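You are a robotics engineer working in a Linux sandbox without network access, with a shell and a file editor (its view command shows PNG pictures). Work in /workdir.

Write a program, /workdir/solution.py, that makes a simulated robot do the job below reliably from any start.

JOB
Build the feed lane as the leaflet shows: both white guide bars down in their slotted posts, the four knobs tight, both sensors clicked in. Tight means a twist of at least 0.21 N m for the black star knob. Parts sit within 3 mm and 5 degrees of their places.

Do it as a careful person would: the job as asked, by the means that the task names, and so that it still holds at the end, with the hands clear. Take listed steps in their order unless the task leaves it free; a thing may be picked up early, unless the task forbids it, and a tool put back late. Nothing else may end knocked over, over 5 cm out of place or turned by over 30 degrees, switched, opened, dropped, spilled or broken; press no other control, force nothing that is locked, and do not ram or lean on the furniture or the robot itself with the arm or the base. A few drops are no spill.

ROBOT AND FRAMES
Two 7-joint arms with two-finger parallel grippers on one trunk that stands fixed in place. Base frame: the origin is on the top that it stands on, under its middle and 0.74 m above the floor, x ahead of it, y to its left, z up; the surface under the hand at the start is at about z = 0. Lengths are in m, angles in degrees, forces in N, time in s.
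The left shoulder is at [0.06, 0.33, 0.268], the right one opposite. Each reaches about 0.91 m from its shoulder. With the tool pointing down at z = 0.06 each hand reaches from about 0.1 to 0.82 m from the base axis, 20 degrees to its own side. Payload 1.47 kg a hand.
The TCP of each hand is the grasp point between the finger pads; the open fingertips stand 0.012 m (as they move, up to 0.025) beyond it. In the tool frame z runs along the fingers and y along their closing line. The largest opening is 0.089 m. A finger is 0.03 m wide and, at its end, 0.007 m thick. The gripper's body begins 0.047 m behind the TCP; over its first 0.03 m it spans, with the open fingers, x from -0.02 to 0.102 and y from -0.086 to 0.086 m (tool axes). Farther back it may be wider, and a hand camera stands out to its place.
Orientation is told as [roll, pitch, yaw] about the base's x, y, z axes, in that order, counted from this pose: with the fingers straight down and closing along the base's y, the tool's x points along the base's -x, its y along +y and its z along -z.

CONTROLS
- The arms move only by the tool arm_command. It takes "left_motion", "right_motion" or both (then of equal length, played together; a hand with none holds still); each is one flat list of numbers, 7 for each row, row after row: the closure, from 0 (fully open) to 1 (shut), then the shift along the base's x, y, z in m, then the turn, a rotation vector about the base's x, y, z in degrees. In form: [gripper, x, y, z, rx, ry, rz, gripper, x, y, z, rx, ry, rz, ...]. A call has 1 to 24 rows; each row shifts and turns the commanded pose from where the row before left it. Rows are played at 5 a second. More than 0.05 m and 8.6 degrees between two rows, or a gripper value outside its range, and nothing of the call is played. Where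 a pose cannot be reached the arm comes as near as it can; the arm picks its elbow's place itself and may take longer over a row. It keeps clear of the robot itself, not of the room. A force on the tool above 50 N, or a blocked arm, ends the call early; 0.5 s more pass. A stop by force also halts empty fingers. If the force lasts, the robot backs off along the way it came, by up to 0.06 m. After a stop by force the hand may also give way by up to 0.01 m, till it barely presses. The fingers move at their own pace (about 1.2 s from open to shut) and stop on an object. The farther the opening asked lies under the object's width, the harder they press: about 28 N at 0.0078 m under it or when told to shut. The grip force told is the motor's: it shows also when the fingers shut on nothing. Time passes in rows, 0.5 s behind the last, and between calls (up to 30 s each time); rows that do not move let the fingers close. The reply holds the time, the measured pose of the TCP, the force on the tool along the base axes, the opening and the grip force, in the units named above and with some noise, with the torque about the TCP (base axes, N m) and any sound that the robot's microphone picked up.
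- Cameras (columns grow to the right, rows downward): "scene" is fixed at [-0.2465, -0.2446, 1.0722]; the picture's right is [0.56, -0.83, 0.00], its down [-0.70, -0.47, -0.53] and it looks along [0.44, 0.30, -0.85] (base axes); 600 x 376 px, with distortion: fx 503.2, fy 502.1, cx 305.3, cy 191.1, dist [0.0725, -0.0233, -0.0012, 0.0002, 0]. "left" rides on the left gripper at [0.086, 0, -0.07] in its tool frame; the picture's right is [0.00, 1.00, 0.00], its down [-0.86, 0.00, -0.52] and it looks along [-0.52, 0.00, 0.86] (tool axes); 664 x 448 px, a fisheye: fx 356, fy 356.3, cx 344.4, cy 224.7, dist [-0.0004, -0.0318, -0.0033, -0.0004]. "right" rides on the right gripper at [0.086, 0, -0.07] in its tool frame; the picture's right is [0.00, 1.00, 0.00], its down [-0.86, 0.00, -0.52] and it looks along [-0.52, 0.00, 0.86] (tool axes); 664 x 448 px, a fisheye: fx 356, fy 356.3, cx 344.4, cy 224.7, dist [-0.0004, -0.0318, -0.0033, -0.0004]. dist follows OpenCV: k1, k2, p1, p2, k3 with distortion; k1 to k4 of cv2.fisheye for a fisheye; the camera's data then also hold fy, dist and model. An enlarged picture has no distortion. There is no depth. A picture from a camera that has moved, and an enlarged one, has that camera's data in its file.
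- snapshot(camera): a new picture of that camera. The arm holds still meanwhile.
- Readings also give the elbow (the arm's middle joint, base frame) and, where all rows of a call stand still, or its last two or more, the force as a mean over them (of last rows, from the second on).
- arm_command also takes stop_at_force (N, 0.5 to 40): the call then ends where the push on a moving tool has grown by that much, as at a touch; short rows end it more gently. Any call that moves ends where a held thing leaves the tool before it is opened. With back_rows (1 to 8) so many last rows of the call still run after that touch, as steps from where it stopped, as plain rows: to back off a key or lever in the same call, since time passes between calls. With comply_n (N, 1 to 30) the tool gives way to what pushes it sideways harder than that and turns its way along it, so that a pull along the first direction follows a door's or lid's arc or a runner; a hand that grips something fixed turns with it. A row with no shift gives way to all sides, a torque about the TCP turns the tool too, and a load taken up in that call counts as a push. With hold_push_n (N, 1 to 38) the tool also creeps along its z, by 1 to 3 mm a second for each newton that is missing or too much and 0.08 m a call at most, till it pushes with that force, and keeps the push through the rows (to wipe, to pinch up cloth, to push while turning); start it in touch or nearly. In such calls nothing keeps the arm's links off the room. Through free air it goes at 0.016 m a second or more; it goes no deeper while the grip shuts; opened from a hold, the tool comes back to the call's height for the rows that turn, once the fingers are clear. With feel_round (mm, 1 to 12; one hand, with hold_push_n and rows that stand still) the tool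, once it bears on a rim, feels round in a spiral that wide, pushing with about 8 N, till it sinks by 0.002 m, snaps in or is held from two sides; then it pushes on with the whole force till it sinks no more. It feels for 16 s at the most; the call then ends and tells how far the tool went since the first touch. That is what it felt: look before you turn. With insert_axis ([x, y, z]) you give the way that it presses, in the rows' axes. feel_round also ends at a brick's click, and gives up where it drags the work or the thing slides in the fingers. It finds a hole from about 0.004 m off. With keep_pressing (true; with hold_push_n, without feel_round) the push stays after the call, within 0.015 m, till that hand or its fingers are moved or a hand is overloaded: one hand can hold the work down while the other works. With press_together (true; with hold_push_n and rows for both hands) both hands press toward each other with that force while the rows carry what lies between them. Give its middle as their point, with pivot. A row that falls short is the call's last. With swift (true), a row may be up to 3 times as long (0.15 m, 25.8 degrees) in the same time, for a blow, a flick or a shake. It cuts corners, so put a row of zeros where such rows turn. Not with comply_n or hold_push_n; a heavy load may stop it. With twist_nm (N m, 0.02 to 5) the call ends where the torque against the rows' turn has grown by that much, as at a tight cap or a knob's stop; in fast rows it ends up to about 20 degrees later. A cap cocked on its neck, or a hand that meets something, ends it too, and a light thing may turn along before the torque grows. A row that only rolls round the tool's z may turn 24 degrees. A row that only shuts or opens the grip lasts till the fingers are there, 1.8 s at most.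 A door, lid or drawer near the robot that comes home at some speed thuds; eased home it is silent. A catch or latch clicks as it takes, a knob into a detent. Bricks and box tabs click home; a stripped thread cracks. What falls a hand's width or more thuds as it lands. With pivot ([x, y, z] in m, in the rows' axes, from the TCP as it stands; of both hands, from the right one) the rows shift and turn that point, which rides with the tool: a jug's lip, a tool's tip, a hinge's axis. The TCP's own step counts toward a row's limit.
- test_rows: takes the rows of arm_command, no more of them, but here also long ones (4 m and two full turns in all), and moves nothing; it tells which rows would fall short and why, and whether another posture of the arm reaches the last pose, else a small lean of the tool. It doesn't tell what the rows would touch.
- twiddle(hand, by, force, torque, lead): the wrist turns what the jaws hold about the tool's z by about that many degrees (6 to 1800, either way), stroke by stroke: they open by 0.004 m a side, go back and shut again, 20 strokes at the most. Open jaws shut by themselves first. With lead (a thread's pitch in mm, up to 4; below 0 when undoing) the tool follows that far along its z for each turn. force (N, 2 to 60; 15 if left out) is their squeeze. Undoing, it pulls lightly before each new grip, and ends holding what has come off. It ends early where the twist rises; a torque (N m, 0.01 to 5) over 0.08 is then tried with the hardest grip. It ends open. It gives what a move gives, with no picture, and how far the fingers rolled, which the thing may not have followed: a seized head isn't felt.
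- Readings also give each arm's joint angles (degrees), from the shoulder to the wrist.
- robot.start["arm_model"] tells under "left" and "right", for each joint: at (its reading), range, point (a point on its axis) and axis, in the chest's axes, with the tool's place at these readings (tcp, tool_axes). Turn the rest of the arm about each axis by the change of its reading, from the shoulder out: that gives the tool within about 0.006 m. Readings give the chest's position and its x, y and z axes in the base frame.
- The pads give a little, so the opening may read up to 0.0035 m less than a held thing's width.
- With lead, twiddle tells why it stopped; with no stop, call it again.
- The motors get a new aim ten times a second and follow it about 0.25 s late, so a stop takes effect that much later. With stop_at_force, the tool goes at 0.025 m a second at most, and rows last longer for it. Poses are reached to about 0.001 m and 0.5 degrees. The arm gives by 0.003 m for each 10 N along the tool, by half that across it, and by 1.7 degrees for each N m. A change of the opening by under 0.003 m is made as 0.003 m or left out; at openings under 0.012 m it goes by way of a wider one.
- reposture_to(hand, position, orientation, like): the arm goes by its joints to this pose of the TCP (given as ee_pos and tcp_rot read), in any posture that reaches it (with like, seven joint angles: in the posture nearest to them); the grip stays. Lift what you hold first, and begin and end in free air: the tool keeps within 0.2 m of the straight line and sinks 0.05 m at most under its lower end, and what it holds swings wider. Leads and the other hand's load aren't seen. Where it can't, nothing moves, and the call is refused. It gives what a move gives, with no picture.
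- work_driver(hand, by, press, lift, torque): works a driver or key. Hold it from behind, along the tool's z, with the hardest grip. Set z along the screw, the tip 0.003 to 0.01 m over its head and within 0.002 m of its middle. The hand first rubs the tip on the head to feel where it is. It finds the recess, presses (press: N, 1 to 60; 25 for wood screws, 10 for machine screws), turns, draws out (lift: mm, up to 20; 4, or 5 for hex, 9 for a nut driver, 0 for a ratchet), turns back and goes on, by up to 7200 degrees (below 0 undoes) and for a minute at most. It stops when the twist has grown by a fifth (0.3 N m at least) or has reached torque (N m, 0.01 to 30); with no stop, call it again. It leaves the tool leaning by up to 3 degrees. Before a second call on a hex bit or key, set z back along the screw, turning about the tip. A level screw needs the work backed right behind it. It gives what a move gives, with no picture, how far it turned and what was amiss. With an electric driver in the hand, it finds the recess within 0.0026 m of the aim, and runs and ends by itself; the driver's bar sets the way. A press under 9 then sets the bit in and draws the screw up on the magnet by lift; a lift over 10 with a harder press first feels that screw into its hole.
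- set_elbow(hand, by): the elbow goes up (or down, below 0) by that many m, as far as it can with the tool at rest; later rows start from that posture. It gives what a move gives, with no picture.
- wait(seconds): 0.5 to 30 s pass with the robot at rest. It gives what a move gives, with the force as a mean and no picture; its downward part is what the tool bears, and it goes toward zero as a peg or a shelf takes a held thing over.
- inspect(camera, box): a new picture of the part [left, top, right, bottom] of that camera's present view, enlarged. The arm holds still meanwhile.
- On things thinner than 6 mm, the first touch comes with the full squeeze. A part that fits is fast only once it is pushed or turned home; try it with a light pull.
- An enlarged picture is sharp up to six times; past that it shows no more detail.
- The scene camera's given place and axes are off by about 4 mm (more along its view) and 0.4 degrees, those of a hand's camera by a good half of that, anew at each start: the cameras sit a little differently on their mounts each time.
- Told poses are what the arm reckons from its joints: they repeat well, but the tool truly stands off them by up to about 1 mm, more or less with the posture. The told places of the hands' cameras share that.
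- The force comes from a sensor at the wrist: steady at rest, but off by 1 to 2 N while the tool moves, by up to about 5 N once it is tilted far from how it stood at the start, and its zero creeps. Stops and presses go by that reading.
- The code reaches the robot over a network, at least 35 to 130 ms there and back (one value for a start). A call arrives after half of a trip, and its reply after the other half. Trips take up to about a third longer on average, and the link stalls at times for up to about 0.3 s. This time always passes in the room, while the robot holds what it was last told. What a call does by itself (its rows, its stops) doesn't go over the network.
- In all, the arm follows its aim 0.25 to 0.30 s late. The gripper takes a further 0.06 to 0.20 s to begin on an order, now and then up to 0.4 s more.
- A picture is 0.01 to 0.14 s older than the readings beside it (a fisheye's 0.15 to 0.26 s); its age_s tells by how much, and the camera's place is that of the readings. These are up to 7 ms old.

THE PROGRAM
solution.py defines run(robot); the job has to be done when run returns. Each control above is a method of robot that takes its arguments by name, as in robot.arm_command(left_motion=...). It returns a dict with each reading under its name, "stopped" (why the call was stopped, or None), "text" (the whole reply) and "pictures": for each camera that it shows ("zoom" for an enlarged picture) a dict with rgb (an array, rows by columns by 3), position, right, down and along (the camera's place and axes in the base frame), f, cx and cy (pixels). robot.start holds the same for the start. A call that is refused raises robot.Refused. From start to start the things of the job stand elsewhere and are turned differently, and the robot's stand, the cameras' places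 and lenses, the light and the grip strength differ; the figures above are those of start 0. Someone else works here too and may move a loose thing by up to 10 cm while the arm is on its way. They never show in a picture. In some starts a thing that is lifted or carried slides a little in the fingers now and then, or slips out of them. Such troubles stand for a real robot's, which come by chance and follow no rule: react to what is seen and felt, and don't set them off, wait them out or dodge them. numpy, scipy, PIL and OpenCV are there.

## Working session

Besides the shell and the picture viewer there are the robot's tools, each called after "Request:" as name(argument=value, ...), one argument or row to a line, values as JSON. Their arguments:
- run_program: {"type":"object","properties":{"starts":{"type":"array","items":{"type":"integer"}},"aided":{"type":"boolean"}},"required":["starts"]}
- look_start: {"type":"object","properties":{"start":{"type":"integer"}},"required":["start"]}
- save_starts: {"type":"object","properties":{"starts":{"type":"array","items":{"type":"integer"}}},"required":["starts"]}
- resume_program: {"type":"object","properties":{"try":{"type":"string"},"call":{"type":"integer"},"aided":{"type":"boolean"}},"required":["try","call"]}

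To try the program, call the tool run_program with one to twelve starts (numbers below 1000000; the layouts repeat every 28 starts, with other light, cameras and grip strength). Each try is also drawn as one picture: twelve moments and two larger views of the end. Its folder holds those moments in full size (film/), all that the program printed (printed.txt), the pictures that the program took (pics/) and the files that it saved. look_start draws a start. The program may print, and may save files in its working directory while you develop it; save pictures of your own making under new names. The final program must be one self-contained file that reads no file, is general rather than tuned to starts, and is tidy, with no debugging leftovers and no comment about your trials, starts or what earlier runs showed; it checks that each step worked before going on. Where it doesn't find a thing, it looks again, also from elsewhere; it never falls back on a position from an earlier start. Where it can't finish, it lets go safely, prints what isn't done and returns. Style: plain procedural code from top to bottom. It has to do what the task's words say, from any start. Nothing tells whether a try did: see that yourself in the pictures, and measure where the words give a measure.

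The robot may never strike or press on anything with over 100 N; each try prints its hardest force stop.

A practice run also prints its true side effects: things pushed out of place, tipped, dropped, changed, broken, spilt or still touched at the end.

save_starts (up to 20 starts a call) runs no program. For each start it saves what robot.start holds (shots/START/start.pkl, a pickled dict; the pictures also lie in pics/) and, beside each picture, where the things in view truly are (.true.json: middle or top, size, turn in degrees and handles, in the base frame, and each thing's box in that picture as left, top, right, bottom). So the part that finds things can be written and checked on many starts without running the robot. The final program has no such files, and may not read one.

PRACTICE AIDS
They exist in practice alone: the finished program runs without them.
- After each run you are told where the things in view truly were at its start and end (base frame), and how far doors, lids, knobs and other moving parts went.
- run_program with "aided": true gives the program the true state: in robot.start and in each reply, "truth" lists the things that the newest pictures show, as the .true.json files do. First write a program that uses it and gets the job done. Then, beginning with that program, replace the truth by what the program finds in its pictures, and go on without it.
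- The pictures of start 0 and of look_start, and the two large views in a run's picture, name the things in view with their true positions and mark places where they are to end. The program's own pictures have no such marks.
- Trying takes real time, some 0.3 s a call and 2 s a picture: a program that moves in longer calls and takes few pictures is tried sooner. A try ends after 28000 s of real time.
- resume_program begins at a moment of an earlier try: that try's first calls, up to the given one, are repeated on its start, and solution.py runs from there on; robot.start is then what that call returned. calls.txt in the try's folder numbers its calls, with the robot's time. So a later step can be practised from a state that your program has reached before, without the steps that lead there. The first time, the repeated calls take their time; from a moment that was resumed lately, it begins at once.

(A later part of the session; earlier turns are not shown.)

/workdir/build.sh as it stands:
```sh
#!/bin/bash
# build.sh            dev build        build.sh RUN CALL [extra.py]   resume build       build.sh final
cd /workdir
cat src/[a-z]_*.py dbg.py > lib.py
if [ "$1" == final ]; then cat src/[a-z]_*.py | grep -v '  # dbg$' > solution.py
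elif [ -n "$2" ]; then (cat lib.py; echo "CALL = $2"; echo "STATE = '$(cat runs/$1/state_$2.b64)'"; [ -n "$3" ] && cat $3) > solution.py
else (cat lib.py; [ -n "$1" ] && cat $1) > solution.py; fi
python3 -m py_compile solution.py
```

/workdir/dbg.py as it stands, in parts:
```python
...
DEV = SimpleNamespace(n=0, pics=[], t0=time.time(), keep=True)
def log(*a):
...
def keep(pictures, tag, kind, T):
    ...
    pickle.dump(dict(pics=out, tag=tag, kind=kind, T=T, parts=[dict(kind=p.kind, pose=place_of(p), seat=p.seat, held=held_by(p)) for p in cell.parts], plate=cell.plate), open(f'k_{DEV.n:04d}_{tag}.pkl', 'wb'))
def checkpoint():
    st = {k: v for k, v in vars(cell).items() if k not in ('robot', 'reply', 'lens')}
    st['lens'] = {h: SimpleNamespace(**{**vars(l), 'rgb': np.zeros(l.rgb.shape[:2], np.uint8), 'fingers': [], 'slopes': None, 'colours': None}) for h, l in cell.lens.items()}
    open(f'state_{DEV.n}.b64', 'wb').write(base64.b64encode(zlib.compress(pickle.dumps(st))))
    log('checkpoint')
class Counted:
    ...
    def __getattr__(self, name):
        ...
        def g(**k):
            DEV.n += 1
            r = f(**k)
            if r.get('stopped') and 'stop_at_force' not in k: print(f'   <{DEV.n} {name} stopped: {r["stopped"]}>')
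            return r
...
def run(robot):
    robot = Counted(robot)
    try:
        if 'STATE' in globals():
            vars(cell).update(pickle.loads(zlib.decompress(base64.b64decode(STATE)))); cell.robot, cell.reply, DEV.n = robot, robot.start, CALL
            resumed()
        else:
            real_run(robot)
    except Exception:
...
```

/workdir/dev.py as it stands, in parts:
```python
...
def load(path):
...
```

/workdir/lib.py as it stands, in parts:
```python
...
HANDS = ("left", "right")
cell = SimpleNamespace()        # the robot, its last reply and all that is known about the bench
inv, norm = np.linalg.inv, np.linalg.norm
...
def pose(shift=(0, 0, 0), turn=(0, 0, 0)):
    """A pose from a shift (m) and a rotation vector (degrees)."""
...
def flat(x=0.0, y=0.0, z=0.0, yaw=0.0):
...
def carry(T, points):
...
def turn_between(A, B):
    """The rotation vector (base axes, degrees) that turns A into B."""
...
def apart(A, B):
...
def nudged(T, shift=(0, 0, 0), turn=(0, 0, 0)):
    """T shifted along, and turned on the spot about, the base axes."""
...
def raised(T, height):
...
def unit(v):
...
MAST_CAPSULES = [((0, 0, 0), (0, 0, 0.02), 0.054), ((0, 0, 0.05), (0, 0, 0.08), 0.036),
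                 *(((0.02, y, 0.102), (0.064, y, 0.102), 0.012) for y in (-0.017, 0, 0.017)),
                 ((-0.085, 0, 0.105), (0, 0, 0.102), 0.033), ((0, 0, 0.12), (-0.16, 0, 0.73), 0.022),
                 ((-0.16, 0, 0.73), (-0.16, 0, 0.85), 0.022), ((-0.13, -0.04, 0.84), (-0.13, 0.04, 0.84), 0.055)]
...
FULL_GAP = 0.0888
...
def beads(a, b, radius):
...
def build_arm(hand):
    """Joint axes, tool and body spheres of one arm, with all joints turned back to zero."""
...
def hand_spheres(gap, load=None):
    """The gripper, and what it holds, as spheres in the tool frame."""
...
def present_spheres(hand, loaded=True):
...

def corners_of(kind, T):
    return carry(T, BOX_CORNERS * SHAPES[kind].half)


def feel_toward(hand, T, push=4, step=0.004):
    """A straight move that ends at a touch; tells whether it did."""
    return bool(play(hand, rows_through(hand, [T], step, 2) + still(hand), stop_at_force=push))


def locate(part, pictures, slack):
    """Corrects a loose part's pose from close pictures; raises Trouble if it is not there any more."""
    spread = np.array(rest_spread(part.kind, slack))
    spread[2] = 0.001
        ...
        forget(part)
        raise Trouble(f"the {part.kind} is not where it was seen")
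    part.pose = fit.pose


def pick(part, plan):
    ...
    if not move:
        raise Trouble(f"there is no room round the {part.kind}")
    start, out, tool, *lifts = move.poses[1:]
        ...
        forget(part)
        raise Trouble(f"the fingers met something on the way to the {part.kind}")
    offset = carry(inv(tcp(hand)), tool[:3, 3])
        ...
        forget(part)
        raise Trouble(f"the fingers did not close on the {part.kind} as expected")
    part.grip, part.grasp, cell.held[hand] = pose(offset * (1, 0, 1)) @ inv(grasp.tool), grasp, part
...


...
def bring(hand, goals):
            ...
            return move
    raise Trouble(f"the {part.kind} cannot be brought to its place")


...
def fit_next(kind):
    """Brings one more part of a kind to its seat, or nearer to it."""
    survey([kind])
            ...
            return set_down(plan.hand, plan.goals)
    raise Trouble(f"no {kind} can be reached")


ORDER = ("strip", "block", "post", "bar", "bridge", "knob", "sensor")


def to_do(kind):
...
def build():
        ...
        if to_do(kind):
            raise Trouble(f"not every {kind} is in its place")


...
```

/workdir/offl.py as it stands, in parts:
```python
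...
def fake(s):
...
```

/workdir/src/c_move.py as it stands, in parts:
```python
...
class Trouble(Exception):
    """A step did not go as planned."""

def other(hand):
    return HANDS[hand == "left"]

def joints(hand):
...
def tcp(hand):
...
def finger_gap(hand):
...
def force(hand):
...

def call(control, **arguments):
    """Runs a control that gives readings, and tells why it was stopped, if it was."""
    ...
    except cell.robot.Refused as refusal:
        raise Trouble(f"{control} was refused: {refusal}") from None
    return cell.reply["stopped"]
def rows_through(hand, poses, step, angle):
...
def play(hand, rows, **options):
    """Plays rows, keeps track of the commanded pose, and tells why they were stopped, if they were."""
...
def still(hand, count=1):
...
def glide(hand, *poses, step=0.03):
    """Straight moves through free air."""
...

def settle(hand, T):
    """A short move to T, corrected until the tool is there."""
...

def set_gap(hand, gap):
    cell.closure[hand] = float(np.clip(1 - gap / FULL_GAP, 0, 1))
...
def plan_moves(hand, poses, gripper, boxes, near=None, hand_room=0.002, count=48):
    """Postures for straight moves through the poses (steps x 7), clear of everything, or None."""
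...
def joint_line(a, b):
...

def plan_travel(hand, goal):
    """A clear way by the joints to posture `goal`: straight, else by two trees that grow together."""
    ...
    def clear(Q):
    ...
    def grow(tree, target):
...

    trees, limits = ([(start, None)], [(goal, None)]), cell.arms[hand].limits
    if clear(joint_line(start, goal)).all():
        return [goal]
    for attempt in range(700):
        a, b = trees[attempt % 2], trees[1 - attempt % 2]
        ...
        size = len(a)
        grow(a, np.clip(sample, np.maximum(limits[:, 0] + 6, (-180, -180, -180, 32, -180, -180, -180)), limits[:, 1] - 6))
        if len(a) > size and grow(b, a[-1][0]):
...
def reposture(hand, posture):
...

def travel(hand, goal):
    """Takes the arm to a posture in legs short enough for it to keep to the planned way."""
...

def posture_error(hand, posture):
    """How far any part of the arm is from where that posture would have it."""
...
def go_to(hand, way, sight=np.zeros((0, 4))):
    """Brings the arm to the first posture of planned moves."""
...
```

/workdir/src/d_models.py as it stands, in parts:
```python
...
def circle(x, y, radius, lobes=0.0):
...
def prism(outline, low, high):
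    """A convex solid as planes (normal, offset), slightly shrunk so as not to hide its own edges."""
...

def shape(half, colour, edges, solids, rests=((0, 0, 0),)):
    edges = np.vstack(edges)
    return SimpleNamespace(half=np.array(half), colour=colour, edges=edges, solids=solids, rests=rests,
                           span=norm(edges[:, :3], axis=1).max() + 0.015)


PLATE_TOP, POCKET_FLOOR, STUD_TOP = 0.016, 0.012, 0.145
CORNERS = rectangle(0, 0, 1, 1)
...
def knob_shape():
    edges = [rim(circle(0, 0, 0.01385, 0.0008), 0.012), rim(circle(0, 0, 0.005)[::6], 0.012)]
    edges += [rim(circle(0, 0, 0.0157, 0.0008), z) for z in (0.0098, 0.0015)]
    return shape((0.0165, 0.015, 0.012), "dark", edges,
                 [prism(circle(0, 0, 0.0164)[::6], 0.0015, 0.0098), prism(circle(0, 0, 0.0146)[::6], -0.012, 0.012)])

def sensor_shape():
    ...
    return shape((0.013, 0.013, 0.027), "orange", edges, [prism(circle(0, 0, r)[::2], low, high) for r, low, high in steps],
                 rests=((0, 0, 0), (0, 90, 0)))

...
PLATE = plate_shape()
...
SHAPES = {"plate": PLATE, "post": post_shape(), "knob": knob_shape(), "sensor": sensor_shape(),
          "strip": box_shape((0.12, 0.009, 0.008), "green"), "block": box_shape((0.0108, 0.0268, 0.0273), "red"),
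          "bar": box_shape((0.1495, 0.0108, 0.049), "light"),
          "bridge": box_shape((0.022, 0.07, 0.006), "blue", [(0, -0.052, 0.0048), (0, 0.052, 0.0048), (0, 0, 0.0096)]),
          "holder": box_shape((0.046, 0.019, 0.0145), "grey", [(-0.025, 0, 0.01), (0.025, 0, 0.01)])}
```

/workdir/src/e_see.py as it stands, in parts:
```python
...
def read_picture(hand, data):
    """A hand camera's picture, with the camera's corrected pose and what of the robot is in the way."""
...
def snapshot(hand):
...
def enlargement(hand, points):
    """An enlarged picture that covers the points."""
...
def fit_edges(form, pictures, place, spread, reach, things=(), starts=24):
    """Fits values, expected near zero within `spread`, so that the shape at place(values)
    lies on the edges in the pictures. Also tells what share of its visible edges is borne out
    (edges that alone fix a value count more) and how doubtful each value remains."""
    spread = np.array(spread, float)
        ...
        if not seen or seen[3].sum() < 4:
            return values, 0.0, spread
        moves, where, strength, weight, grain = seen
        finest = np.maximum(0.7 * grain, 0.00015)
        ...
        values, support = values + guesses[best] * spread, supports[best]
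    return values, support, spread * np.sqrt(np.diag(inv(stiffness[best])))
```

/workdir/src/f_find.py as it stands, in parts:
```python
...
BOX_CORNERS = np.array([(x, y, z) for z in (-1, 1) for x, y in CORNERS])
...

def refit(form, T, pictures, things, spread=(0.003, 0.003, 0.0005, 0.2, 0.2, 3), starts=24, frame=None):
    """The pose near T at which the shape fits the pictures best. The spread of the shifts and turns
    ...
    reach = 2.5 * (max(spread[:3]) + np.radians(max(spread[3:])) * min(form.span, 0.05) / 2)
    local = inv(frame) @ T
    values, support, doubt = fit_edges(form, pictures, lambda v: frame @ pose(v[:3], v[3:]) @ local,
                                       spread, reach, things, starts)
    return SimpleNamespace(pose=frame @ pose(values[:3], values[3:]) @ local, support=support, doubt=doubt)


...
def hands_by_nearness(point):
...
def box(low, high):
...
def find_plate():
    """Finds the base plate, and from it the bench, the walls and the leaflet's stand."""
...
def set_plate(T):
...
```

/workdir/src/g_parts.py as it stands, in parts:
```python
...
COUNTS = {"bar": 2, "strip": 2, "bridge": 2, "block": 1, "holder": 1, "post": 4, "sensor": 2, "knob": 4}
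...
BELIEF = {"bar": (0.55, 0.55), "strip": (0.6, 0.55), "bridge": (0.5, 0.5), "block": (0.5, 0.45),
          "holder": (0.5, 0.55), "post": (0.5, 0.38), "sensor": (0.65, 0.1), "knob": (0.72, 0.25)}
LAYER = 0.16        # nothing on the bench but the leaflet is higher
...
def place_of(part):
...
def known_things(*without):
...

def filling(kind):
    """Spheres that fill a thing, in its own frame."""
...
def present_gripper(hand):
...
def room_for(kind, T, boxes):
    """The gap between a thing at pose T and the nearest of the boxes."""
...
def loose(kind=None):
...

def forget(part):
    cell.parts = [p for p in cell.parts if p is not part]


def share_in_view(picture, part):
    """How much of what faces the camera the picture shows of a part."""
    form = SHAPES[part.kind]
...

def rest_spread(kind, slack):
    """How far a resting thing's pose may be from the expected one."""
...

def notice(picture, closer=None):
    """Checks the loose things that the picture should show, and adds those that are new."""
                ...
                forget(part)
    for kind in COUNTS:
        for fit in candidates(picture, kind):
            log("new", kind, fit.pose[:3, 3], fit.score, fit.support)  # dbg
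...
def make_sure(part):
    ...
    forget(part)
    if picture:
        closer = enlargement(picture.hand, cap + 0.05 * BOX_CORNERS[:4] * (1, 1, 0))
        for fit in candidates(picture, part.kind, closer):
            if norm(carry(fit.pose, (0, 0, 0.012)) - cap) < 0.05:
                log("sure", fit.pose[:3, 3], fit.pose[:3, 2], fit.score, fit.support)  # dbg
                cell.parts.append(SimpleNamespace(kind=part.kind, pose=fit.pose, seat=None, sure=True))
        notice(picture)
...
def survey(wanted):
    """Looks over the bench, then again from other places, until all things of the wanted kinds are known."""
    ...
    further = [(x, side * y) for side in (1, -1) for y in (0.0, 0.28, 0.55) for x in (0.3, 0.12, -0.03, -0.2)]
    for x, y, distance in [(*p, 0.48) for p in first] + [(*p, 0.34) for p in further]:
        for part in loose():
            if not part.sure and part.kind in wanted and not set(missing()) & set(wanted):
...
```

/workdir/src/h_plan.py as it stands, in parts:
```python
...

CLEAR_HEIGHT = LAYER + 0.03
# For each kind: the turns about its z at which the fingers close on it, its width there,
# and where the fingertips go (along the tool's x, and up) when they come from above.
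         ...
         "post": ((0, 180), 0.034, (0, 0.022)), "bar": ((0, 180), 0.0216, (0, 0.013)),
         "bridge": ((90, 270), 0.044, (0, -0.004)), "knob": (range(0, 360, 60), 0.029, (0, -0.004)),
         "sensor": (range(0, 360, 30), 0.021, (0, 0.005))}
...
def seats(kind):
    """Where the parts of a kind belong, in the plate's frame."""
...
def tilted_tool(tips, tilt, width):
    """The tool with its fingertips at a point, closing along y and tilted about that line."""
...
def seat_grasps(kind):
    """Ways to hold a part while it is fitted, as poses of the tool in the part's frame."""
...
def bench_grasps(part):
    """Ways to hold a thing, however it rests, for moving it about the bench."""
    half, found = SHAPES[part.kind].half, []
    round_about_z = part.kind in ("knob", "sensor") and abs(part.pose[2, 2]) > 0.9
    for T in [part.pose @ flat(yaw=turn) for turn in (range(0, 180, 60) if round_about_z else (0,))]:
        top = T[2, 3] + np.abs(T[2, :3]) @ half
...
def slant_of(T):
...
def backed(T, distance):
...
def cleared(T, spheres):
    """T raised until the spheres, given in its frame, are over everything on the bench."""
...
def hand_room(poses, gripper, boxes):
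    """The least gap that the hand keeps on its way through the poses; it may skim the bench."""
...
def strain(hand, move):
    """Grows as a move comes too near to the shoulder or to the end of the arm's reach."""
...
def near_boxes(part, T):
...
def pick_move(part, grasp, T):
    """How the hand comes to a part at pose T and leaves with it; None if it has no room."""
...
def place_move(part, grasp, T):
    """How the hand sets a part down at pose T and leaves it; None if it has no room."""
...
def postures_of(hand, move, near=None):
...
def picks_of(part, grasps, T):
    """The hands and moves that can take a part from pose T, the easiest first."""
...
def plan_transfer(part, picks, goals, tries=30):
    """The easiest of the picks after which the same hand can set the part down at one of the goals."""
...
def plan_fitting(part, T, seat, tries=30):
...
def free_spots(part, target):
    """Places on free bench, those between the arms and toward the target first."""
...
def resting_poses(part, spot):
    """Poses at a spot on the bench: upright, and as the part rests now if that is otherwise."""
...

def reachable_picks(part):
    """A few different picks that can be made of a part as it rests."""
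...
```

View /workdir/pics/m1.png

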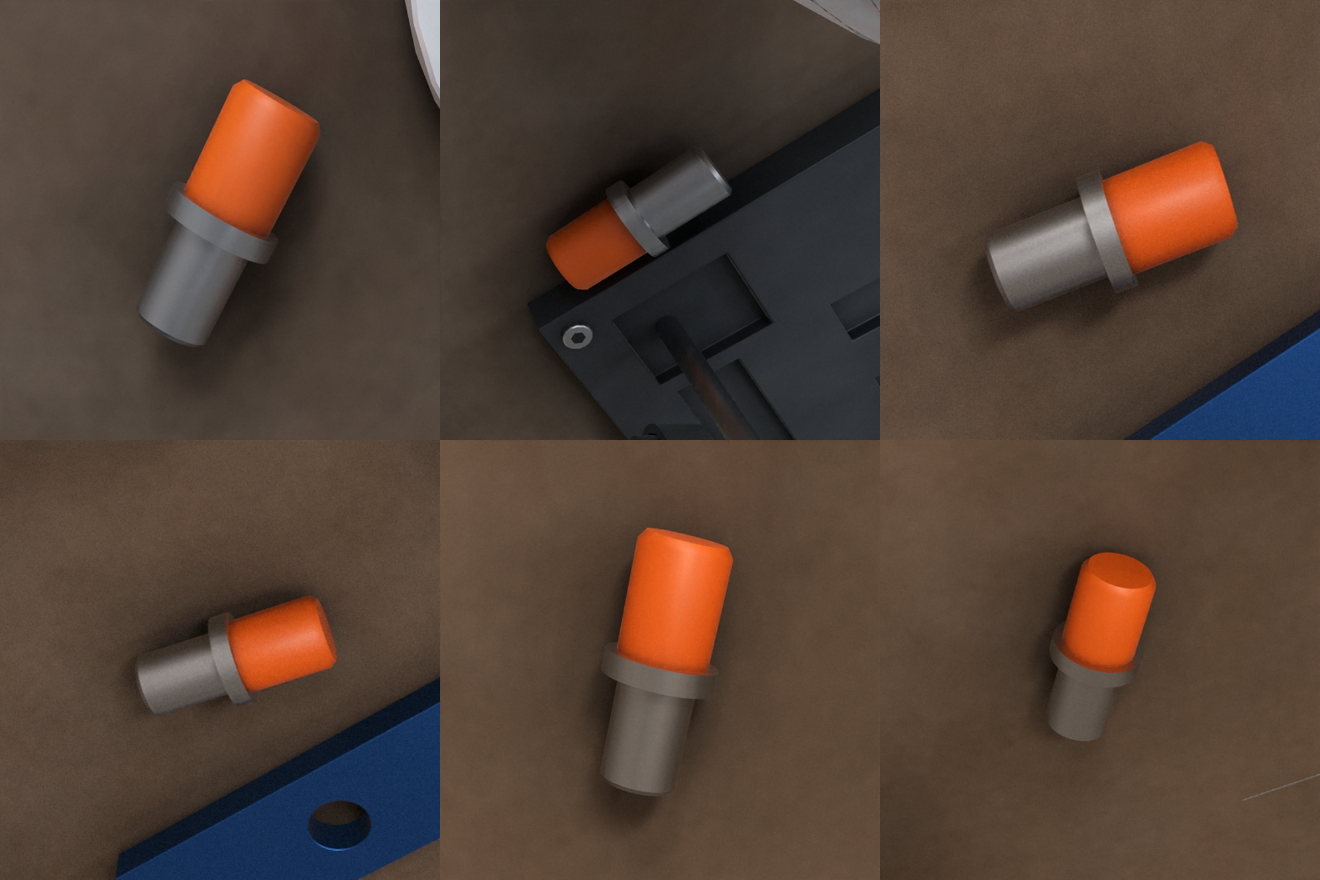

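```bash
cd /workdir; python3 - <<'E'
import re
def sub(path, old, new, count=1):
    s=open(path).read(); assert s.count(old)>=1, (path, old[:60]); open(path,'w').write(s.replace(old,new) if count==0 else s.replace(old,new,count))
# --- models
sub('src/d_models.py','PLATE_TOP, POCKET_FLOOR, STUD_TOP = 0.016, 0.012, 0.145','PLATE_TOP, POCKET_FLOOR, STUD_TOP = 0.016, 0.011, 0.145')
sub('src/d_models.py','''def shape(half, colour, edges, solids, rests=((0, 0, 0),)):
    edges = np.vstack(edges)
    return SimpleNamespace(half=np.array(half), colour=colour, edges=edges, solids=solids, rests=rests,
''','''def shape(half, colour, edges, solids, rests=((0, 0, 0),), spins=None):
    """`rests` are the turns in which it can lie; a round thing has `spins`, the turns about its z worth trying."""
    edges = np.vstack(edges)
    return SimpleNamespace(half=np.array(half), colour=colour, edges=edges, solids=solids, rests=rests, spins=spins,
''')
sub('src/d_models.py','''for z in (0.0098, 0.0015)]
    return shape((0.0165, 0.015, 0.012), "dark", edges,
                 [prism(circle(0, 0, 0.0164)[::6], 0.0015, 0.0098), prism(circle(0, 0, 0.0146)[::6], -0.012, 0.012)])''',
'''for z in (0.0098, -0.001)]
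    solids = [prism(circle(0, 0, 0.0164)[::6], -0.001, 0.0098), prism(circle(0, 0, 0.0146)[::6], -0.001, 0.012)]
    return shape((0.0155, 0.0155, 0.012), "dark", edges, solids, spins=(0, 20, 40))''')
sub('src/d_models.py','''                 rests=((0, 0, 0), (0, 90, 0)))''','''                 rests=((0, 0, 0), (0, 90, 0)), spins=(0,))''')
# --- fit
sub('src/e_see.py','''    lies on the edges in the pictures. Also tells what share of its visible edges is borne out
    (edges that alone fix a value count more) and how doubtful each value remains."""''','''    lies on the edges in the pictures. Also tells what share of its visible edges is borne out (edges that alone
    fix a value count more), that share among the edges that fix each value, and how doubtful each value remains."""''')
sub('src/e_see.py','return values, 0.0, spread\n','return values, 0.0, 0 * spread, spread\n')
sub('src/e_see.py','''    return values, support, spread * np.sqrt(np.diag(inv(stiffness[best])))''','''    fixing = moves.T ** 2 * trust / finest ** 2
    shares = (fixing @ match[best].max(axis=1) + 1) / (fixing.sum(axis=1) + 1)
    return values, support, shares, spread * np.sqrt(np.diag(inv(stiffness[best])))''')
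sub('src/f_find.py','''    local = inv(frame) @ T
    values, support, doubt = fit_edges(form, pictures, lambda v: frame @ pose(v[:3], v[3:]) @ local,
                                       spread, reach, things, starts)
    return SimpleNamespace(pose=frame @ pose(values[:3], values[3:]) @ local, support=support, doubt=doubt)
''','''    spread, fits = [*spread, 8][:7 if form.spins and len(form.spins) > 1 else 6], []
    for spin in form.spins or (0,):
        def place(v):
            return frame @ pose(v[:3], v[3:6]) @ inv(frame) @ T @ flat(yaw=spin + v[6:].sum())

        values, support, shares, doubt = fit_edges(form, pictures, place, spread, reach, things, starts)
        fits.append(SimpleNamespace(pose=place(values), support=support, shares=shares, doubt=doubt))
    fit = max(fits, key=lambda f: f.support)
    if form.spins:
        fit.pose[:3, :3] = Rotation.align_vectors([fit.pose[:3, 2]], [T[:3, 2]])[0].as_matrix() @ T[:3, :3]
    return fit
''')
# --- parts
s=open('src/g_parts.py').read()
a=s.index('def share_in_view'); b=s.index('def rest_spread')
s=s[:a]+s[b:]
a=s.index('def notice'); b=s.index('    for kind in COUNTS:\n        for fit in candidates')
s=s[:a]+'def notice(picture):\n    """Adds the things that are new in the picture."""\n'+s[b:]
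s=s.replace('"holder": (0.5, 0.55)','"holder": (0.6, 0.46)')
s=s.replace('''def forget(part):
    cell.parts = [p for p in cell.parts if p is not part]
''','''def forget(part):
    """Drops a part from what is known; the next search begins where it was."""
    cell.lost_at = place_of(part)[:2, 3] - cell.plate[:2, 3]
    cell.parts = [p for p in cell.parts if p is not part]
    cell.held = {hand: None if held is part else held for hand, held in cell.held.items()}
''')
s=s.replace('''    for x, y, distance in [(*p, 0.48) for p in first] + [(*p, 0.34) for p in further]:
''','''    near = [] if cell.lost_at is None else [(*cell.lost_at, 0.4)] + [(*(cell.lost_at + 0.08 * c), 0.34) for c in CORNERS]
    for x, y, distance in near + [(*p, 0.48) for p in first] + [(*p, 0.34) for p in further]:
''')
s=s.replace('''        if picture:
            notice(picture)


def calibrate''','''        if picture:
            keep([picture], "survey", "plate", cell.plate)  # dbg
            notice(picture)


def calibrate''')
open('src/g_parts.py','w').write(s)
# --- plan
sub('src/h_plan.py','"knob": (range(0, 360, 60), 0.029, (0, -0.004))','"knob": (range(0, 360, 30), 0.03, (0, -0.004))')
sub('src/h_plan.py','''    round_about_z = part.kind in ("knob", "sensor") and abs(part.pose[2, 2]) > 0.9
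    for T in [part.pose @ flat(yaw=turn) for turn in (range(0, 180, 60) if round_about_z else (0,))]:''','''    round_about_z = SHAPES[part.kind].spins and abs(part.pose[2, 2]) > 0.9
    for T in [part.pose @ flat(yaw=turn) for turn in (range(0, 180, 30) if round_about_z else (0,))]:''')
s=open('src/h_plan.py').read()
a=s.index('def reachable_picks')
s=s[:a]+'''def reachable_picks(part, T, most=2):
    """A few different picks that can be made of a part that rests, as it does now, at pose T."""
    picks, counts = [], {}
    for option in picks_of(part, seat_grasps(part.kind) + bench_grasps(part), T)[:120]:
        _, hand, move = option
        sort = hand, T[2, 2] < 0.9 and move.grasp.tool[2, 2] < -0.4
        if counts.get(sort, 0) < most and postures_of(hand, move) is not None:
            counts[sort] = counts.get(sort, 0) + 1
            picks.append(option)
    return picks


def at_its_turn(planner, part, *arguments):
    """Plans for the time when all the kinds that come before this part are fitted."""
    parts, earlier = cell.parts, ORDER[:ORDER.index(part.kind)]
    cell.parts = [p for p in parts if p.kind not in earlier] + \\
        [SimpleNamespace(kind=kind, pose=cell.plate @ T, seat=n) for kind in earlier for n, T in enumerate(seats(kind))]
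    plan = planner(part, *arguments)
    cell.parts = parts
    return plan


def plan_relay(part, seat):
    """A transfer to a place on the bench from which the part can go to its seat."""
    picks = reachable_picks(part, part.pose)
    for spot in free_spots(part, seat[:3, 3]) if picks else ():
        for T in resting_poses(part, spot):
            plan = plan_transfer(part, picks, [T], 4)
            if plan and at_its_turn(plan_fitting, part, T, seat, 4):
                return plan
    return None


def plan_drag(part):
    """A way to press on a low part with the shut fingers and slide it to where it can be taken."""
    top, boxes, gripper = corners_of(part.kind, part.pose)[:, 2].max(), near_boxes(part, part.pose), hand_spheres(0)
    here, options = room_for(part.kind, part.pose, boxes), []
    for length, heading in product((0.02, 0.035, 0.05), range(0, 360, 30)) if top < 0.035 else ():
        shift = length * flat(yaw=heading)[:3, 0]
        rooms = [room_for(part.kind, nudged(part.pose, k * shift), boxes) for k in (0.25, 0.5, 0.75, 1)]
        if min(rooms) > min(here, 0.004) - 0.0005:
            options.append((0.2 * length - min(rooms[-1], 0.04), shift))
    for _, shift in sorted(options, key=lambda option: option[0])[:12]:
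        if not at_its_turn(reachable_picks, part, nudged(part.pose, shift), 1):
            continue
        for tilt, yaw in product((0, 20, -20, 40, -40), range(0, 360, 30)):
            corner = 0.0135 * np.sign(tilt) * pose(turn=(0, tilt, 0))[:3, 0]
            tool = flat(*part.pose[:2, 3], top, yaw) @ tilted_tool(-corner, tilt, 0)
            poses = [cleared(tool, gripper), tool, nudged(tool, shift), cleared(nudged(tool, shift), gripper)]
            for hand in hands_by_nearness(tool[:3, 3]) if hand_room(poses, gripper, boxes) > 0.003 else ():
                way = plan_moves(hand, poses, gripper, boxes)
                if way is not None:
                    return SimpleNamespace(hand=hand, way=way, poses=poses, shift=shift)
    return None
'''
s=s.replace('''CLEAR_HEIGHT = LAYER + 0.03
''','''ORDER = ("strip", "block", "post", "bar", "bridge", "knob", "sensor")
CLEAR_HEIGHT = LAYER + 0.03
''')
open('src/h_plan.py','w').write(s)
sub('src/g_parts.py','''def filling(kind):''','''def corners_of(kind, T):
    return carry(T, BOX_CORNERS * SHAPES[kind].half)


def filling(kind):''')
# --- move
s=open('src/c_move.py').read()
a=s.index('def settle'); b=s.index('def set_gap')
s=s[:a]+s[b:]
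s=s.replace('''def other(hand):''','''class Refusal(Trouble):
    """The robot would not do a call, and nothing moved."""


def other(hand):''')
s=s.replace('raise Trouble(f"{control} was refused','raise Refusal(f"{control} was refused')
s=s.replace('''def call(control''','''def torque(hand):
    return np.array(cell.reply[hand + "_torque"], float)


def call(control''')
a=s.index('def travel(hand, goal)'); b=s.index('def posture_error')
s=s[:a]+'''def go_by_joints(hand, corners, stride):
    """Follows a planned way in legs short enough for the arm to keep to it; tells whether it did."""
    for corner in corners:
        start = joints(hand)
        legs = int(np.abs((corner - start) * (1, 1, 1, 1, 0.7, 0.7, 0.35)).max() / stride) + 1
        for posture in np.linspace(start, corner, legs + 1)[1:]:
            before = joints(hand)  # dbg
            try:
                reposture(hand, posture)
            except Refusal as refusal:
                log("REFUSED", hand, joints(hand), posture, joints(other(hand)), refusal)  # dbg
                return False
            if posture_error(hand, posture) > 0.03:
                log("STRAYED", hand, before, posture, joints(hand), posture_error(hand, posture))  # dbg
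                return False
    return True


def travel(hand, goal):
    """Takes the arm to a posture; where the robot does not follow the plan, by other ways in shorter legs."""
    for attempt in range(7):
        arrived = go_by_joints(hand, plan_travel(hand, goal, detour=attempt > 1), 25 if attempt else 50)
        if posture_error(hand, goal) < (0.012 if attempt < 2 else 0.03 if not arrived else 0.05):
            return
    raise Trouble("the arm did not take the planned posture")


'''+s[b:]
s=s.replace('def plan_travel(hand, goal):','def plan_travel(hand, goal, detour):')
s=s.replace('''    trees, limits = ([(start, None)], [(goal, None)]), cell.arms[hand].limits
    if clear(joint_line(start, goal)).all():
        return [goal]
''','''    trees, limits = ([(start, None)], [(goal, None)]), cell.arms[hand].limits - (-6, 6)
    limits[3, 0] = 32
    for _ in range(40 if detour else 1):
        corners = [np.clip((start + goal) / 2 + cell.rng.normal(size=7) * 25, *limits.T)] * detour + [goal]
        if all(clear(joint_line(a, b)).all() for a, b in zip([start] + corners, corners)):
            return corners
''')
s=s.replace('grow(a, np.clip(sample, np.maximum(limits[:, 0] + 6, (-180, -180, -180, 32, -180, -180, -180)), limits[:, 1] - 6))','grow(a, np.clip(sample, *limits.T))')
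open('src/c_move.py','w').write(s)
E
cat > src/i_work.py <<'E'


# ------------------------------------------------------------------ picking up and setting down

def feel_toward(hand, T, push, step):
    """A straight move that ends at a touch; tells whether it did."""
    touched = bool(play(hand, rows_through(hand, [T], step, 2) + still(hand), stop_at_force=push))
    check_hold(hand)
    return touched


def check_hold(hand):
    part = cell.held[hand]
    if part and finger_gap(hand) < part.grasp.width - 0.006:
        forget(part)
        raise Trouble(f"the {part.kind} slipped out of the fingers")


def locate(part, pictures, slack):
    """Corrects a loose part's pose from close pictures; raises Trouble if it is not there any more."""
    spread = np.array(rest_spread(part.kind, slack))
    spread[2] = 0.001
    if part.kind == "sensor":
        spread[3:5] = 3 if part.pose[2, 2] < 0.9 else 0.5
    if part.kind == "bar" and slack < 0.002:        # from close by its ends are out of sight
        spread[0] = 0.0001
    frame = flat(*part.pose[:3, 3], np.degrees(np.arctan2(part.pose[1, 0], part.pose[0, 0])))
    fit = refit(SHAPES[part.kind], part.pose, pictures, known_things(part), spread, 40, frame)
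    log("locate", part.kind, carry(inv(frame), fit.pose[:3, 3]) * 1000, turn_between(part.pose, fit.pose), fit.support, fit.shares[:2], fit.doubt[:3] * 1000)  # dbg
    keep(pictures, "locate", part.kind, fit.pose)  # dbg
    if fit.support < max(0.75 * BELIEF[part.kind][1], 0.2) or fit.shares[:2].min() < 0.12:
        forget(part)
        raise Trouble(f"the {part.kind} is not where it was seen")
    part.pose = fit.pose


def look_again(hand, part):
    """Makes sure of a part, and of what lies round it, from where the hand hovers."""
    set_gap(hand, FULL_GAP)
    picture = snapshot(hand)
    try:
        locate(part, [picture], 0.003)
    finally:
        notice(picture)


def pick(part, plan):
    hand, grasp = plan.hand, plan.grasp
    go_to(hand, plan.way)
    look_again(hand, part)
    move = pick_move(part, grasp, part.pose)
    if not move:
        raise Trouble(f"there is no room round the {part.kind}")
    start, out, tool, *lifts = move.poses[1:]
    cell.closure[hand] = 1 - move.gap / FULL_GAP
    glide(hand, start, raised(out, 0.025))
    locate(part, [enlargement(hand, corners_of(part.kind, part.pose))], 0.001)
    tool, back = part.pose @ grasp.tool, apart(out, tool)[0]
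    glide(hand, backed(tool, back))
    if feel_toward(hand, tool, 5, 0.005):
        forget(part)
        raise Trouble(f"the fingers met something on the way to the {part.kind}")
    offset, idle = carry(inv(tcp(hand)), tool[:3, 3]), torque(hand)
    set_gap(hand, grasp.width - 0.01)
    play(hand, still(hand, 2))
    log("grip", finger_gap(hand), offset * 1000, force(hand))  # dbg
    if not -0.004 < finger_gap(hand) - grasp.width < 0.003:
        set_gap(hand, move.gap)
        forget(part)
        raise Trouble(f"the fingers did not close on the {part.kind} as expected")
    part.grip, part.grasp, cell.held[hand] = pose(offset * (1, 0, 1)) @ inv(grasp.tool), grasp, part
    shift = tcp(hand) @ inv(move.tool)
    glide(hand, shift @ lifts[0], step=0.005)
    log("lifted", finger_gap(hand), force(hand), (torque(hand) - idle) @ tool[:3, :3])  # dbg
    glide(hand, shift @ lifts[1], shift @ lifts[2], step=0.02)
    check_hold(hand)


def drag(part, plan):
    """Slides a part over the bench under the shut fingers."""
    hand, before = plan.hand, part.pose[:3, 3].copy()
    go_to(hand, plan.way)
    look_again(hand, part)
    start, tool = (nudged(T, (part.pose[:3, 3] - before) * (1, 1, 0)) for T in plan.poses[:2])
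    set_gap(hand, 0)
    glide(hand, start, raised(tool, 0.012))
    if feel_toward(hand, raised(tool, -0.004), 3, 0.002):
        rows = rows_through(hand, [nudged(cell.aim[hand], plan.shift)], 0.003, 2)
        stopped = play(hand, still(hand, 3) + rows, hold_push_n=6, insert_axis=[0, 0, -1])
        log("dragged", stopped, (tcp(hand)[:3, 3] - tool[:3, 3]) * 1000, plan.shift * 1000, force(hand))  # dbg
    glide(hand, raised(tcp(hand), start[2, 3] - tool[2, 3]))
    forget(part)
    survey([part.kind])


def measure_grip(hand, pictures):
    """Corrects the pose of the held part in the fingers, where it may have slid or turned."""
    part = cell.held[hand]
    form, things, tool = SHAPES[part.kind], known_things(part), tcp(hand)
    lengthwise = 0.02 if part.kind == "bar" else 1      # the ends of a held bar are out of sight
    fits = [refit(form, tool @ part.grip, pictures, things, (lengthwise * slide, 0.0005, slide, 0.3, turn, 0.3), starts, tool)
            for slide, turn, starts in ((0.001, 1, 24), (0.005, 6, 100))]
    fit = fits[1] if fits[1].support > fits[0].support + 0.05 else fits[0]
    change = inv(tool) @ fit.pose @ inv(part.grip)
    log("in hand", change[:3, 3] * 1000, turn_between(np.eye(4), change), np.array([f.support for f in fits]), fit.shares[:3])  # dbg
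    keep(pictures, "grip", part.kind, fit.pose)  # dbg
    part.grip = inv(tool) @ fit.pose
    return fit.support


def let_go(hand):
    part = cell.held[hand]
    part.pose = place_of(part)
    set_gap(hand, part.grasp.width + 0.008)
    cell.held[hand] = None
    rise(hand)


def rise(hand):
    """Draws the hand up until it, and what it holds, is over everything on the bench."""
    if cleared(tcp(hand), present_gripper(hand))[2, 3] > tcp(hand)[2, 3] + 0.015:
        glide(hand, raised(tcp(hand), 0.02) if cell.held[hand] else backed(tcp(hand), 0.04), step=0.01)
        glide(hand, cleared(tcp(hand), present_gripper(hand)), step=0.01 if cell.held[hand] else 0.03)


def bring(hand, goals):
    """Carries the held part over one of the goals, and tells which."""
    part = cell.held[hand]
    grasp = SimpleNamespace(tool=inv(part.grip), width=part.grasp.width)
    moves = [move for move in (place_move(part, grasp, goal) for goal in goals) if move]
    for move in sorted(moves, key=lambda m: m.cost + strain(hand, m) + apart(tcp(hand), m.tool)[1] / 200):
        way = postures_of(hand, move)
        if way is not None:
            go_to(hand, way)
            return move.goal
    raise Trouble(f"the {part.kind} cannot be brought to its place")


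def set_down(hand, goals):
    """Puts the held part on the bench at one of the goals."""
    part, goal = cell.held[hand], bring(hand, goals)
    measure_grip(hand, [snapshot(hand)])
    glide(hand, raised(goal @ inv(part.grip), 0.04))
    measure_grip(hand, [snapshot(hand), enlargement(hand, corners_of(part.kind, place_of(part)))])
    tool = goal @ inv(part.grip)
    glide(hand, raised(tool, 0.01))
    feel_toward(hand, raised(tool, -0.006), 3, 0.002)
    log("set down", (tcp(hand)[:3, 3] - tool[:3, 3]) * 1000)  # dbg
    let_go(hand)
    part.pose = goal


# ------------------------------------------------------------------ fitting

# How far above its seat a part can first meet what it goes on or into.
ENTRY = {"strip": 0.005, "block": 0.005, "post": 0.134, "bar": 0.1, "bridge": 0.029, "knob": 0.017, "sensor": 0.024}
SEATED = 0.0022


def measure_base(kind, pictures, near):
    """The shift that takes what a part goes on from where it is known to where these pictures show it."""
    form, T, things = PLATE, cell.plate, known_things()[1:]
    if kind == "sensor":
        bridge = min((p for p in cell.parts if p.kind == "bridge"), key=lambda p: norm(p.pose[:3, 3] - near))
        form, T, things = SHAPES["bridge"], bridge.pose, known_things(bridge)
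    fit = refit(form, T, pictures, things, (0.001, 0.001, 0.001, 0.1, 0.1, 0.2), 40, pose(near))
    shift = fit.pose @ inv(T)
    log("base", (carry(shift, near) - near) * 1000, turn_between(np.eye(4), shift), fit.support, fit.doubt[:3] * 1000)  # dbg
    keep(pictures, "plate", "bridge" if kind == "sensor" else "plate", fit.pose)  # dbg
    return shift if fit.support > 0.25 else np.eye(4)


def line_up(hand, goal):
    """Looks at the held part and at its place, and brings it just over the entry. Gives the tool's pose for the goal."""
    part = cell.held[hand]
    entry = ENTRY[part.kind]
    glide(hand, raised(goal @ inv(part.grip), entry + 0.025))
    mouth = carry(goal, (0, 0, entry - SHAPES[part.kind].half[2]))
    region = np.vstack([corners_of(part.kind, place_of(part)), mouth + 0.03 * BOX_CORNERS[:4] * (1, 1, 0)])
    pictures = [snapshot(hand), enlargement(hand, region)]
    measure_grip(hand, pictures)
    if part.kind != "bar":          # a held bar hides the plate
        goal = measure_base(part.kind, pictures, mouth) @ goal
    tool = goal @ inv(part.grip)
    glide(hand, raised(tool, entry + 0.005), step=0.01)
    return tool


def height_over(hand, tool):
    return tcp(hand)[2, 3] - tool[2, 3]


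def feel_in(hand, push):
    """Presses down and feels round for the opening; tells whether something clicked."""
    stopped = play(hand, still(hand, 2), hold_push_n=push, feel_round=4, insert_axis=[0, 0, -1])
    log("  felt", (stopped or "")[29:], extras())  # dbg
    check_hold(hand)
    return "click" in cell.reply["text"]


def work_down(hand, goal, rest=SEATED):
    """Lowers the held part to within `rest` of the goal, feeling round wherever it catches."""
    kind = cell.held[hand].kind
    for _ in range(4):
        tool = line_up(hand, goal)
        if not feel_toward(hand, raised(tool, max(ENTRY[kind] - 0.02, -0.004)), 4, 0.002) and ENTRY[kind] > 0.016:
            feel_toward(hand, raised(tool, -0.004), 5, 0.004)
        log("sank", height_over(hand, tool) * 1000, force(hand))  # dbg
        before = np.inf
        while rest - 0.001 < height_over(hand, tool) < before - 0.0015:
            before = height_over(hand, tool)
            feel_in(hand, 10)
            log("  at", (tcp(hand)[:3, 3] - tool[:3, 3]) * 1000)  # dbg
        if height_over(hand, tool) < rest:
            return tool
        glide(hand, raised(tcp(hand), ENTRY[kind] + 0.01 - height_over(hand, tool)), step=0.008)
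    raise Trouble(f"the {kind} does not go in")


def lower_bar(hand, goal):
    """Lowers a bar into both slots. An end that lands on its post twists the wrist; the bar is then moved away from it."""
    entry, stride, last = ENTRY["bar"], 0.002, 0
    for _ in range(7):
        tool = line_up(hand, goal)
        idle = torque(hand)
        glide(hand, raised(tool, entry - 0.004), step=0.002)
        lever = np.cross((0, 0, 1), torque(hand) - idle) @ goal[:3, 0]
        log("bar lever", lever, torque(hand) - idle, force(hand))  # dbg
        if abs(lever) < 0.08:
            for _ in range(8):
                feel_toward(hand, raised(tcp(hand), -0.004 - height_over(hand, tool)), 7, 0.004)
                log("sank", height_over(hand, tool) * 1000, force(hand), torque(hand) - idle)  # dbg
                if height_over(hand, tool) < SEATED:
                    return
                glide(hand, nudged(tcp(hand), 0.001 * unit(force(hand) * (1, 1, 0))))
        else:
            stride, last = stride / 2 if lever * last < 0 else stride, lever
            goal = goal @ pose((-stride * np.sign(lever), 0, 0))
        glide(hand, raised(tcp(hand), entry + 0.015 - height_over(hand, tool)), step=0.008)
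    raise Trouble("the bar does not go in")


def screw_on(hand, goal):
    """Sets a knob on its stud and turns it until it is down on the bridge and tight."""
    tool = work_down(hand, goal, 0.011)
    for _ in range(6):
        stopped = call("twiddle", hand=hand, by=1800, force=20, torque=0.35, lead=1.25)
        cell.aim[hand] = tcp(hand)
        log("twiddle", stopped, (tcp(hand)[:3, 3] - tool[:3, 3]) * 1000, joints(hand), extras())  # dbg
        if stopped:
            break


def click_in(hand, goal):
    tool = line_up(hand, goal)
    feel_toward(hand, raised(tool, -0.004), 4, 0.002)
    log("sank", height_over(hand, tool) * 1000, force(hand))  # dbg
    for _ in range(3):
        clicked = feel_in(hand, 30)
        log("  at", (tcp(hand)[:3, 3] - tool[:3, 3]) * 1000, clicked)  # dbg
        if clicked or height_over(hand, tool) < 0.001:
            break


def check_seat(hand, part, goal):
    """Looks at a fitted part."""
    pictures = [snapshot(hand), enlargement(hand, corners_of(part.kind, goal))]
    fit = refit(SHAPES[part.kind], goal, pictures, known_things(part), (0.001, 0.001, 0.003, 1, 1, 0.5), 60)
    log("seat", part.kind, (fit.pose[:3, 3] - goal[:3, 3]) * 1000, turn_between(goal, fit.pose), fit.support, fit.doubt[:3] * 1000)  # dbg
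    keep(pictures, "after", part.kind, fit.pose)  # dbg


def fit_in(hand, goals, seat):
    part, goal = cell.held[hand], bring(hand, goals)
    {"bar": lower_bar, "knob": screw_on, "sensor": click_in}.get(part.kind, work_down)(hand, goal)
    let_go(hand)
    part.pose, part.seat = goal, seat
    check_seat(hand, part, goal)


# ------------------------------------------------------------------ the job

def open_seats(kind):
    taken = [part.seat for part in cell.parts if part.kind == kind]
    return sorted(((n, cell.plate @ T) for n, T in enumerate(seats(kind)) if n not in taken), key=lambda s: s[1][1, 3])


def move_out(part, seat):
    """Takes a part to a better place on the bench; tells whether there was a way."""
    plan = plan_relay(part, seat)
    if plan:
        log("relay", part.kind, plan.hand, part.pose[:3, 3], plan.goals[0][:3, 3], slant_of(part.pose @ plan.grasp.tool))  # dbg
        pick(part, plan)
        set_down(plan.hand, plan.goals)
    return bool(plan)


def slide_out(part):
    plan = plan_drag(part)
    if plan:
        log("drag", part.kind, plan.hand, part.pose[:3, 3], plan.shift, slant_of(plan.poses[1]))  # dbg
        drag(part, plan)
    return bool(plan)


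def fit_next(kind):
    """Brings one more part of a kind to its seat, or nearer to it."""
    survey([kind])
    parts, places = sorted(loose(kind), key=lambda part: part.pose[1, 3]), open_seats(kind)
    pairs = list(zip(parts, places)) + [(part, place) for part in parts for place in places]
    for part, (seat, T) in pairs:
        plan = plan_fitting(part, part.pose, T)
        if plan:
            log("plan", kind, plan.hand, part.pose[:3, 3], seat, slant_of(part.pose @ plan.grasp.tool))  # dbg
            pick(part, plan)
            return fit_in(plan.hand, plan.goals, seat)
    neighbours = [p for p in loose() if p.kind in ORDER and p.kind != kind and
                  any(room_for(kind, part.pose, [(p.pose, SHAPES[p.kind].half)]) < 0.06 for part in parts)]
    if not (any(move_out(part, T) for part, (_, T) in pairs) or any(slide_out(part) for part in parts) or
            any(move_out(part, open_seats(part.kind)[0][1]) for part in neighbours)):
        raise Trouble(f"no {kind} can be reached")


def clear_ahead(kind):
    """Moves away the later parts that the growing lane would put out of reach."""
    for part in loose():
        if part.sure and part.kind in ORDER[ORDER.index(kind) + 1:] and \
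                room_for(part.kind, part.pose, cell.fixed[1:2]) < 0.15 and not at_its_turn(reachable_picks, part, part.pose, 1):
            log("ahead", part.kind, part.pose[:3, 3])  # dbg
            move_out(part, open_seats(part.kind)[0][1]) or slide_out(part)


def recover():
    """After a trouble: brings both hands up over the bench, empty."""
    for hand in HANDS:
        part = cell.held[hand]
        play(hand, still(hand, 2))
        if part and finger_gap(hand) < part.grasp.width - 0.006:
            forget(part)
        rise(hand)
        if cell.held[hand]:
            set_down(hand, [T for spot in free_spots(part, tcp(hand)[:3, 3]) for T in resting_poses(part, spot)] or [part.pose])


def attempt(step, *arguments):
    """Runs a step and, if it goes wrong, says why and makes the hands free again."""
    for action in (lambda: step(*arguments), recover, recover, recover):
        try:
            return action()
        except Trouble as trouble:
            print(f"Trouble: {trouble}.")
    raise Trouble("the hands could not be made free")


def setup(robot):
    cell.robot, cell.reply, cell.rng, cell.parts, cell.lost_at = robot, robot.start, np.random.default_rng(0), [], None
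    cell.arms = {hand: build_arm(hand) for hand in HANDS}
    cell.mast = np.vstack([beads(*c) for c in MAST_CAPSULES])
    cell.closure = {hand: 0.0 for hand in HANDS}
    cell.held = {hand: None for hand in HANDS}
    cell.aim = {hand: tcp(hand) for hand in HANDS}
    cell.mount = {hand: np.eye(4) for hand in HANDS}
    cell.lens = {hand: read_picture(hand, robot.start["pictures"][hand]) for hand in HANDS}
    # Until the plate is found, the leaflet and the walls are taken to be as near as they can be.
    cell.fixed = [box((0.44, -2, 0), (0.7, 2, 0.3))]
    cell.bench = np.array([(-0.1, -0.9), (0.66, 0.9)])
    cell.wall_x, cell.wall_y = 0.66, min(-0.48, (present_spheres("right")[0] @ (0, 1, 0, -1)).min() - 0.02)


def build():
    for kind in ORDER:
        if kind in ("post", "bar") and len(open_seats(kind)) == COUNTS[kind]:
            attempt(clear_ahead, kind)
        for _ in range(3 * COUNTS[kind] + 4):
            if open_seats(kind):
                checkpoint()  # dbg
                attempt(fit_next, kind)
        if open_seats(kind):
            raise Trouble(f"not every {kind} is in its place")


def run(robot):
    setup(robot)
    find_plate()
    calibrate()
    survey(COUNTS)
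    build()
E
python3 - <<'E'
s=open('/workdir/dbg.py').read()
s=s.replace("def checkpoint():","""def extras():
    r = cell.reply
    return {k: v for k, v in r.items() if not k.startswith(('left_', 'right_', 'chest')) and k not in ('clock', 'stopped', 'text', 'pictures', 'truth')} or '', ' | '.join(l for l in r['text'].splitlines() if not l.startswith(('left_', 'right_', 'chest', 'clock')))[:300]
def checkpoint():""")
s=s.replace("cell.robot, cell.reply, DEV.n = robot, robot.start, CALL","cell.robot, cell.reply, DEV.n = robot, robot.start, CALL; vars(cell).setdefault('lost_at', None)")
s=s.replace("if r.get('stopped') and 'stop_at_force' not in k:","if r.get('stopped') and not {'stop_at_force', 'feel_round', 'torque'} & set(k):")
open('/workdir/dbg.py','w').write(s)
E
./build.sh; cat > t14.py <<'E'
# offline: plan the whole job on a saved layout
from devp import *
import sys
def layout(s):
    fake(s); plate,parts=pickle.load(open(f'layouts/{s}.pkl','rb')); set_plate(plate); cell.parts=parts
    for p in parts:
        if p.kind=='sensor' and s==7 and p.pose[0,3]>0.1: p.pose=flat(*p.pose[:3,3],-90)@pose(turn=(0,96,0))
for s in map(int,sys.argv[1:]):
    layout(s); print(s,end=' ')
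    def pk(part,plan): cell.cur=part; cell.plan=plan; cell.sl=round(slant_of(part.pose@plan.grasp.tool))
    def fi(hand,goals,seat): cell.cur.pose=goals[0]; cell.cur.seat=seat; print(f'{cell.cur.kind[:2]}{hand[0].upper()}{cell.sl or ""}',end='')
    def sd(hand,goals): cell.cur.pose=goals[0]; print(f'({cell.cur.kind[:2]}{hand[0].upper()}{cell.sl or ""}>{goals[0][0,3]:.2f},{goals[0][1,3]:.2f}{"U" if cell.cur.kind=="sensor" and goals[0][2,2]>.9 else ""})',end='')
    def dg(part,plan): part.pose=nudged(part.pose,plan.shift); print(f'<drag {part.kind[:2]}{plan.hand[0].upper()}{slant_of(plan.poses[1]):.0f} {plan.shift[:2]}>',end='')
    lib.pick,lib.fit_in,lib.set_down,lib.drag,lib.survey,lib.log=pk,fi,sd,dg,lambda k:None,lambda *a:print('AHEAD',a[1],end=' ') if a[0]=='ahead' else None
    for kind in ORDER:
        t0=time.time()
        if kind in ('post','bar'): clear_ahead(kind); print(f'[{time.time()-t0:.0f}]' if time.time()-t0>2 else '',end='')
        for _ in range(8):
            if not loose(kind) or not open_seats(kind): break
            t0=time.time()
            try: fit_next(kind)
            except Trouble as e: print('!!',e,[p.pose[:3,3] for p in loose(kind)],end=' '); break
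            finally: print(f'[{time.time()-t0:.0f}]' if time.time()-t0>2 else '',end=' ',flush=True)
    print()
E
(OMP_NUM_THREADS=1 timeout 560 python3 t14.py 0 1 2 3 4 5 6 > o1.txt 2>&1 & OMP_NUM_THREADS=1 timeout 560 python3 t14.py 12 7 8 9 10 11 13 > o2.txt 2>&1; wait); cat o1.txt o2.txt
```

```text
0 stR stL blL AHEAD knob [9]poR poL poL (poL15>0.39,0.13) poL15 AHEAD knob [10]baR baL brR brL knR knL knL !! no knob can be reached [array([0.094, 0.029, 0.012])] [7] seR46 seR36 
1 stR stR (blL>0.45,-0.10) blR [5]poR poR15 poL [4]baR baL brR brL knR knR knR seR36 seR 
2 stR stR blR [3]poR poR15 poL poL [2]baR baL brR brL knR knR knL knL seR46 (seR30>0.39,0.05) seL45 
3 stL stL blL [5]poR poL poL poL15 [4]baL baL15 brR brL knL knR knL knL seL46 (seL>0.39,0.12)[2] seL35 
4 stR stR (blL>0.45,-0.14) blR [3]poR poR poL poR15 [2]baR15 baR brR (brL30>0.27,0.05) brR knR knR knR knL (seR15>0.45,-0.14) seL45 (seR30>0.45,-0.14U)[3] seR 
5 stR stR blR [6]poR poR poL [5]baR baR brR brL knR knL knL knL seR46 seR55 
6 stR <drag stR0 [0.035 0.   ]> stR blR [3]poR poR poL poL [2]baR baR brR brL knR knR knL (knR15>0.30,0.04)[2] knR seR46 seR36 
12 stR <drag stL0 [0.035 0.   ]> stR blR AHEAD knob (knL>0.45,-0.07)[4]poR poR poL poR baR baL brR brL knR knR knL knL (seR30>0.45,-0.07U)[4] seL (seR30>0.45,-0.07U)[4] seR 
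7 stR stR blR AHEAD sensor <drag seR40 [-0.043  0.025]>[4]poR poR poL poL [3]baR baR15 brR brL knR knR knR knL seR41 (seR15>0.45,-0.14) seR35 
8 stR stR (blL>0.45,-0.13) blR [2]poR poR poL baR baR brR brL knL (knR30>0.45,-0.13) knR (knR15>0.45,-0.13)[2] knR 
9 stL (blR15>0.45,-0.04) blR [7]poR poR poL poL [6]baR1 baL brR brL15 knL knL knL knL seR46 seR46 
10 stL blL [4]poR poR poL poL [3]baR baL brR brL knR knR knR knL seR46 (seL>0.45,0.06)[4] seR35 
11 stR stR blR [3]poR poR poR poL [2]baR baR brR brL knR knR knL knL seR46 seR 
13 stR stR blR AHEAD sensor [6]poR poR poR poL AHEAD sensor [5]baR baR brR brR knR knR knR knL seR46 !! no sensor can be reached [array([ 0.17 , -0.319,  0.013])] [3] 
```

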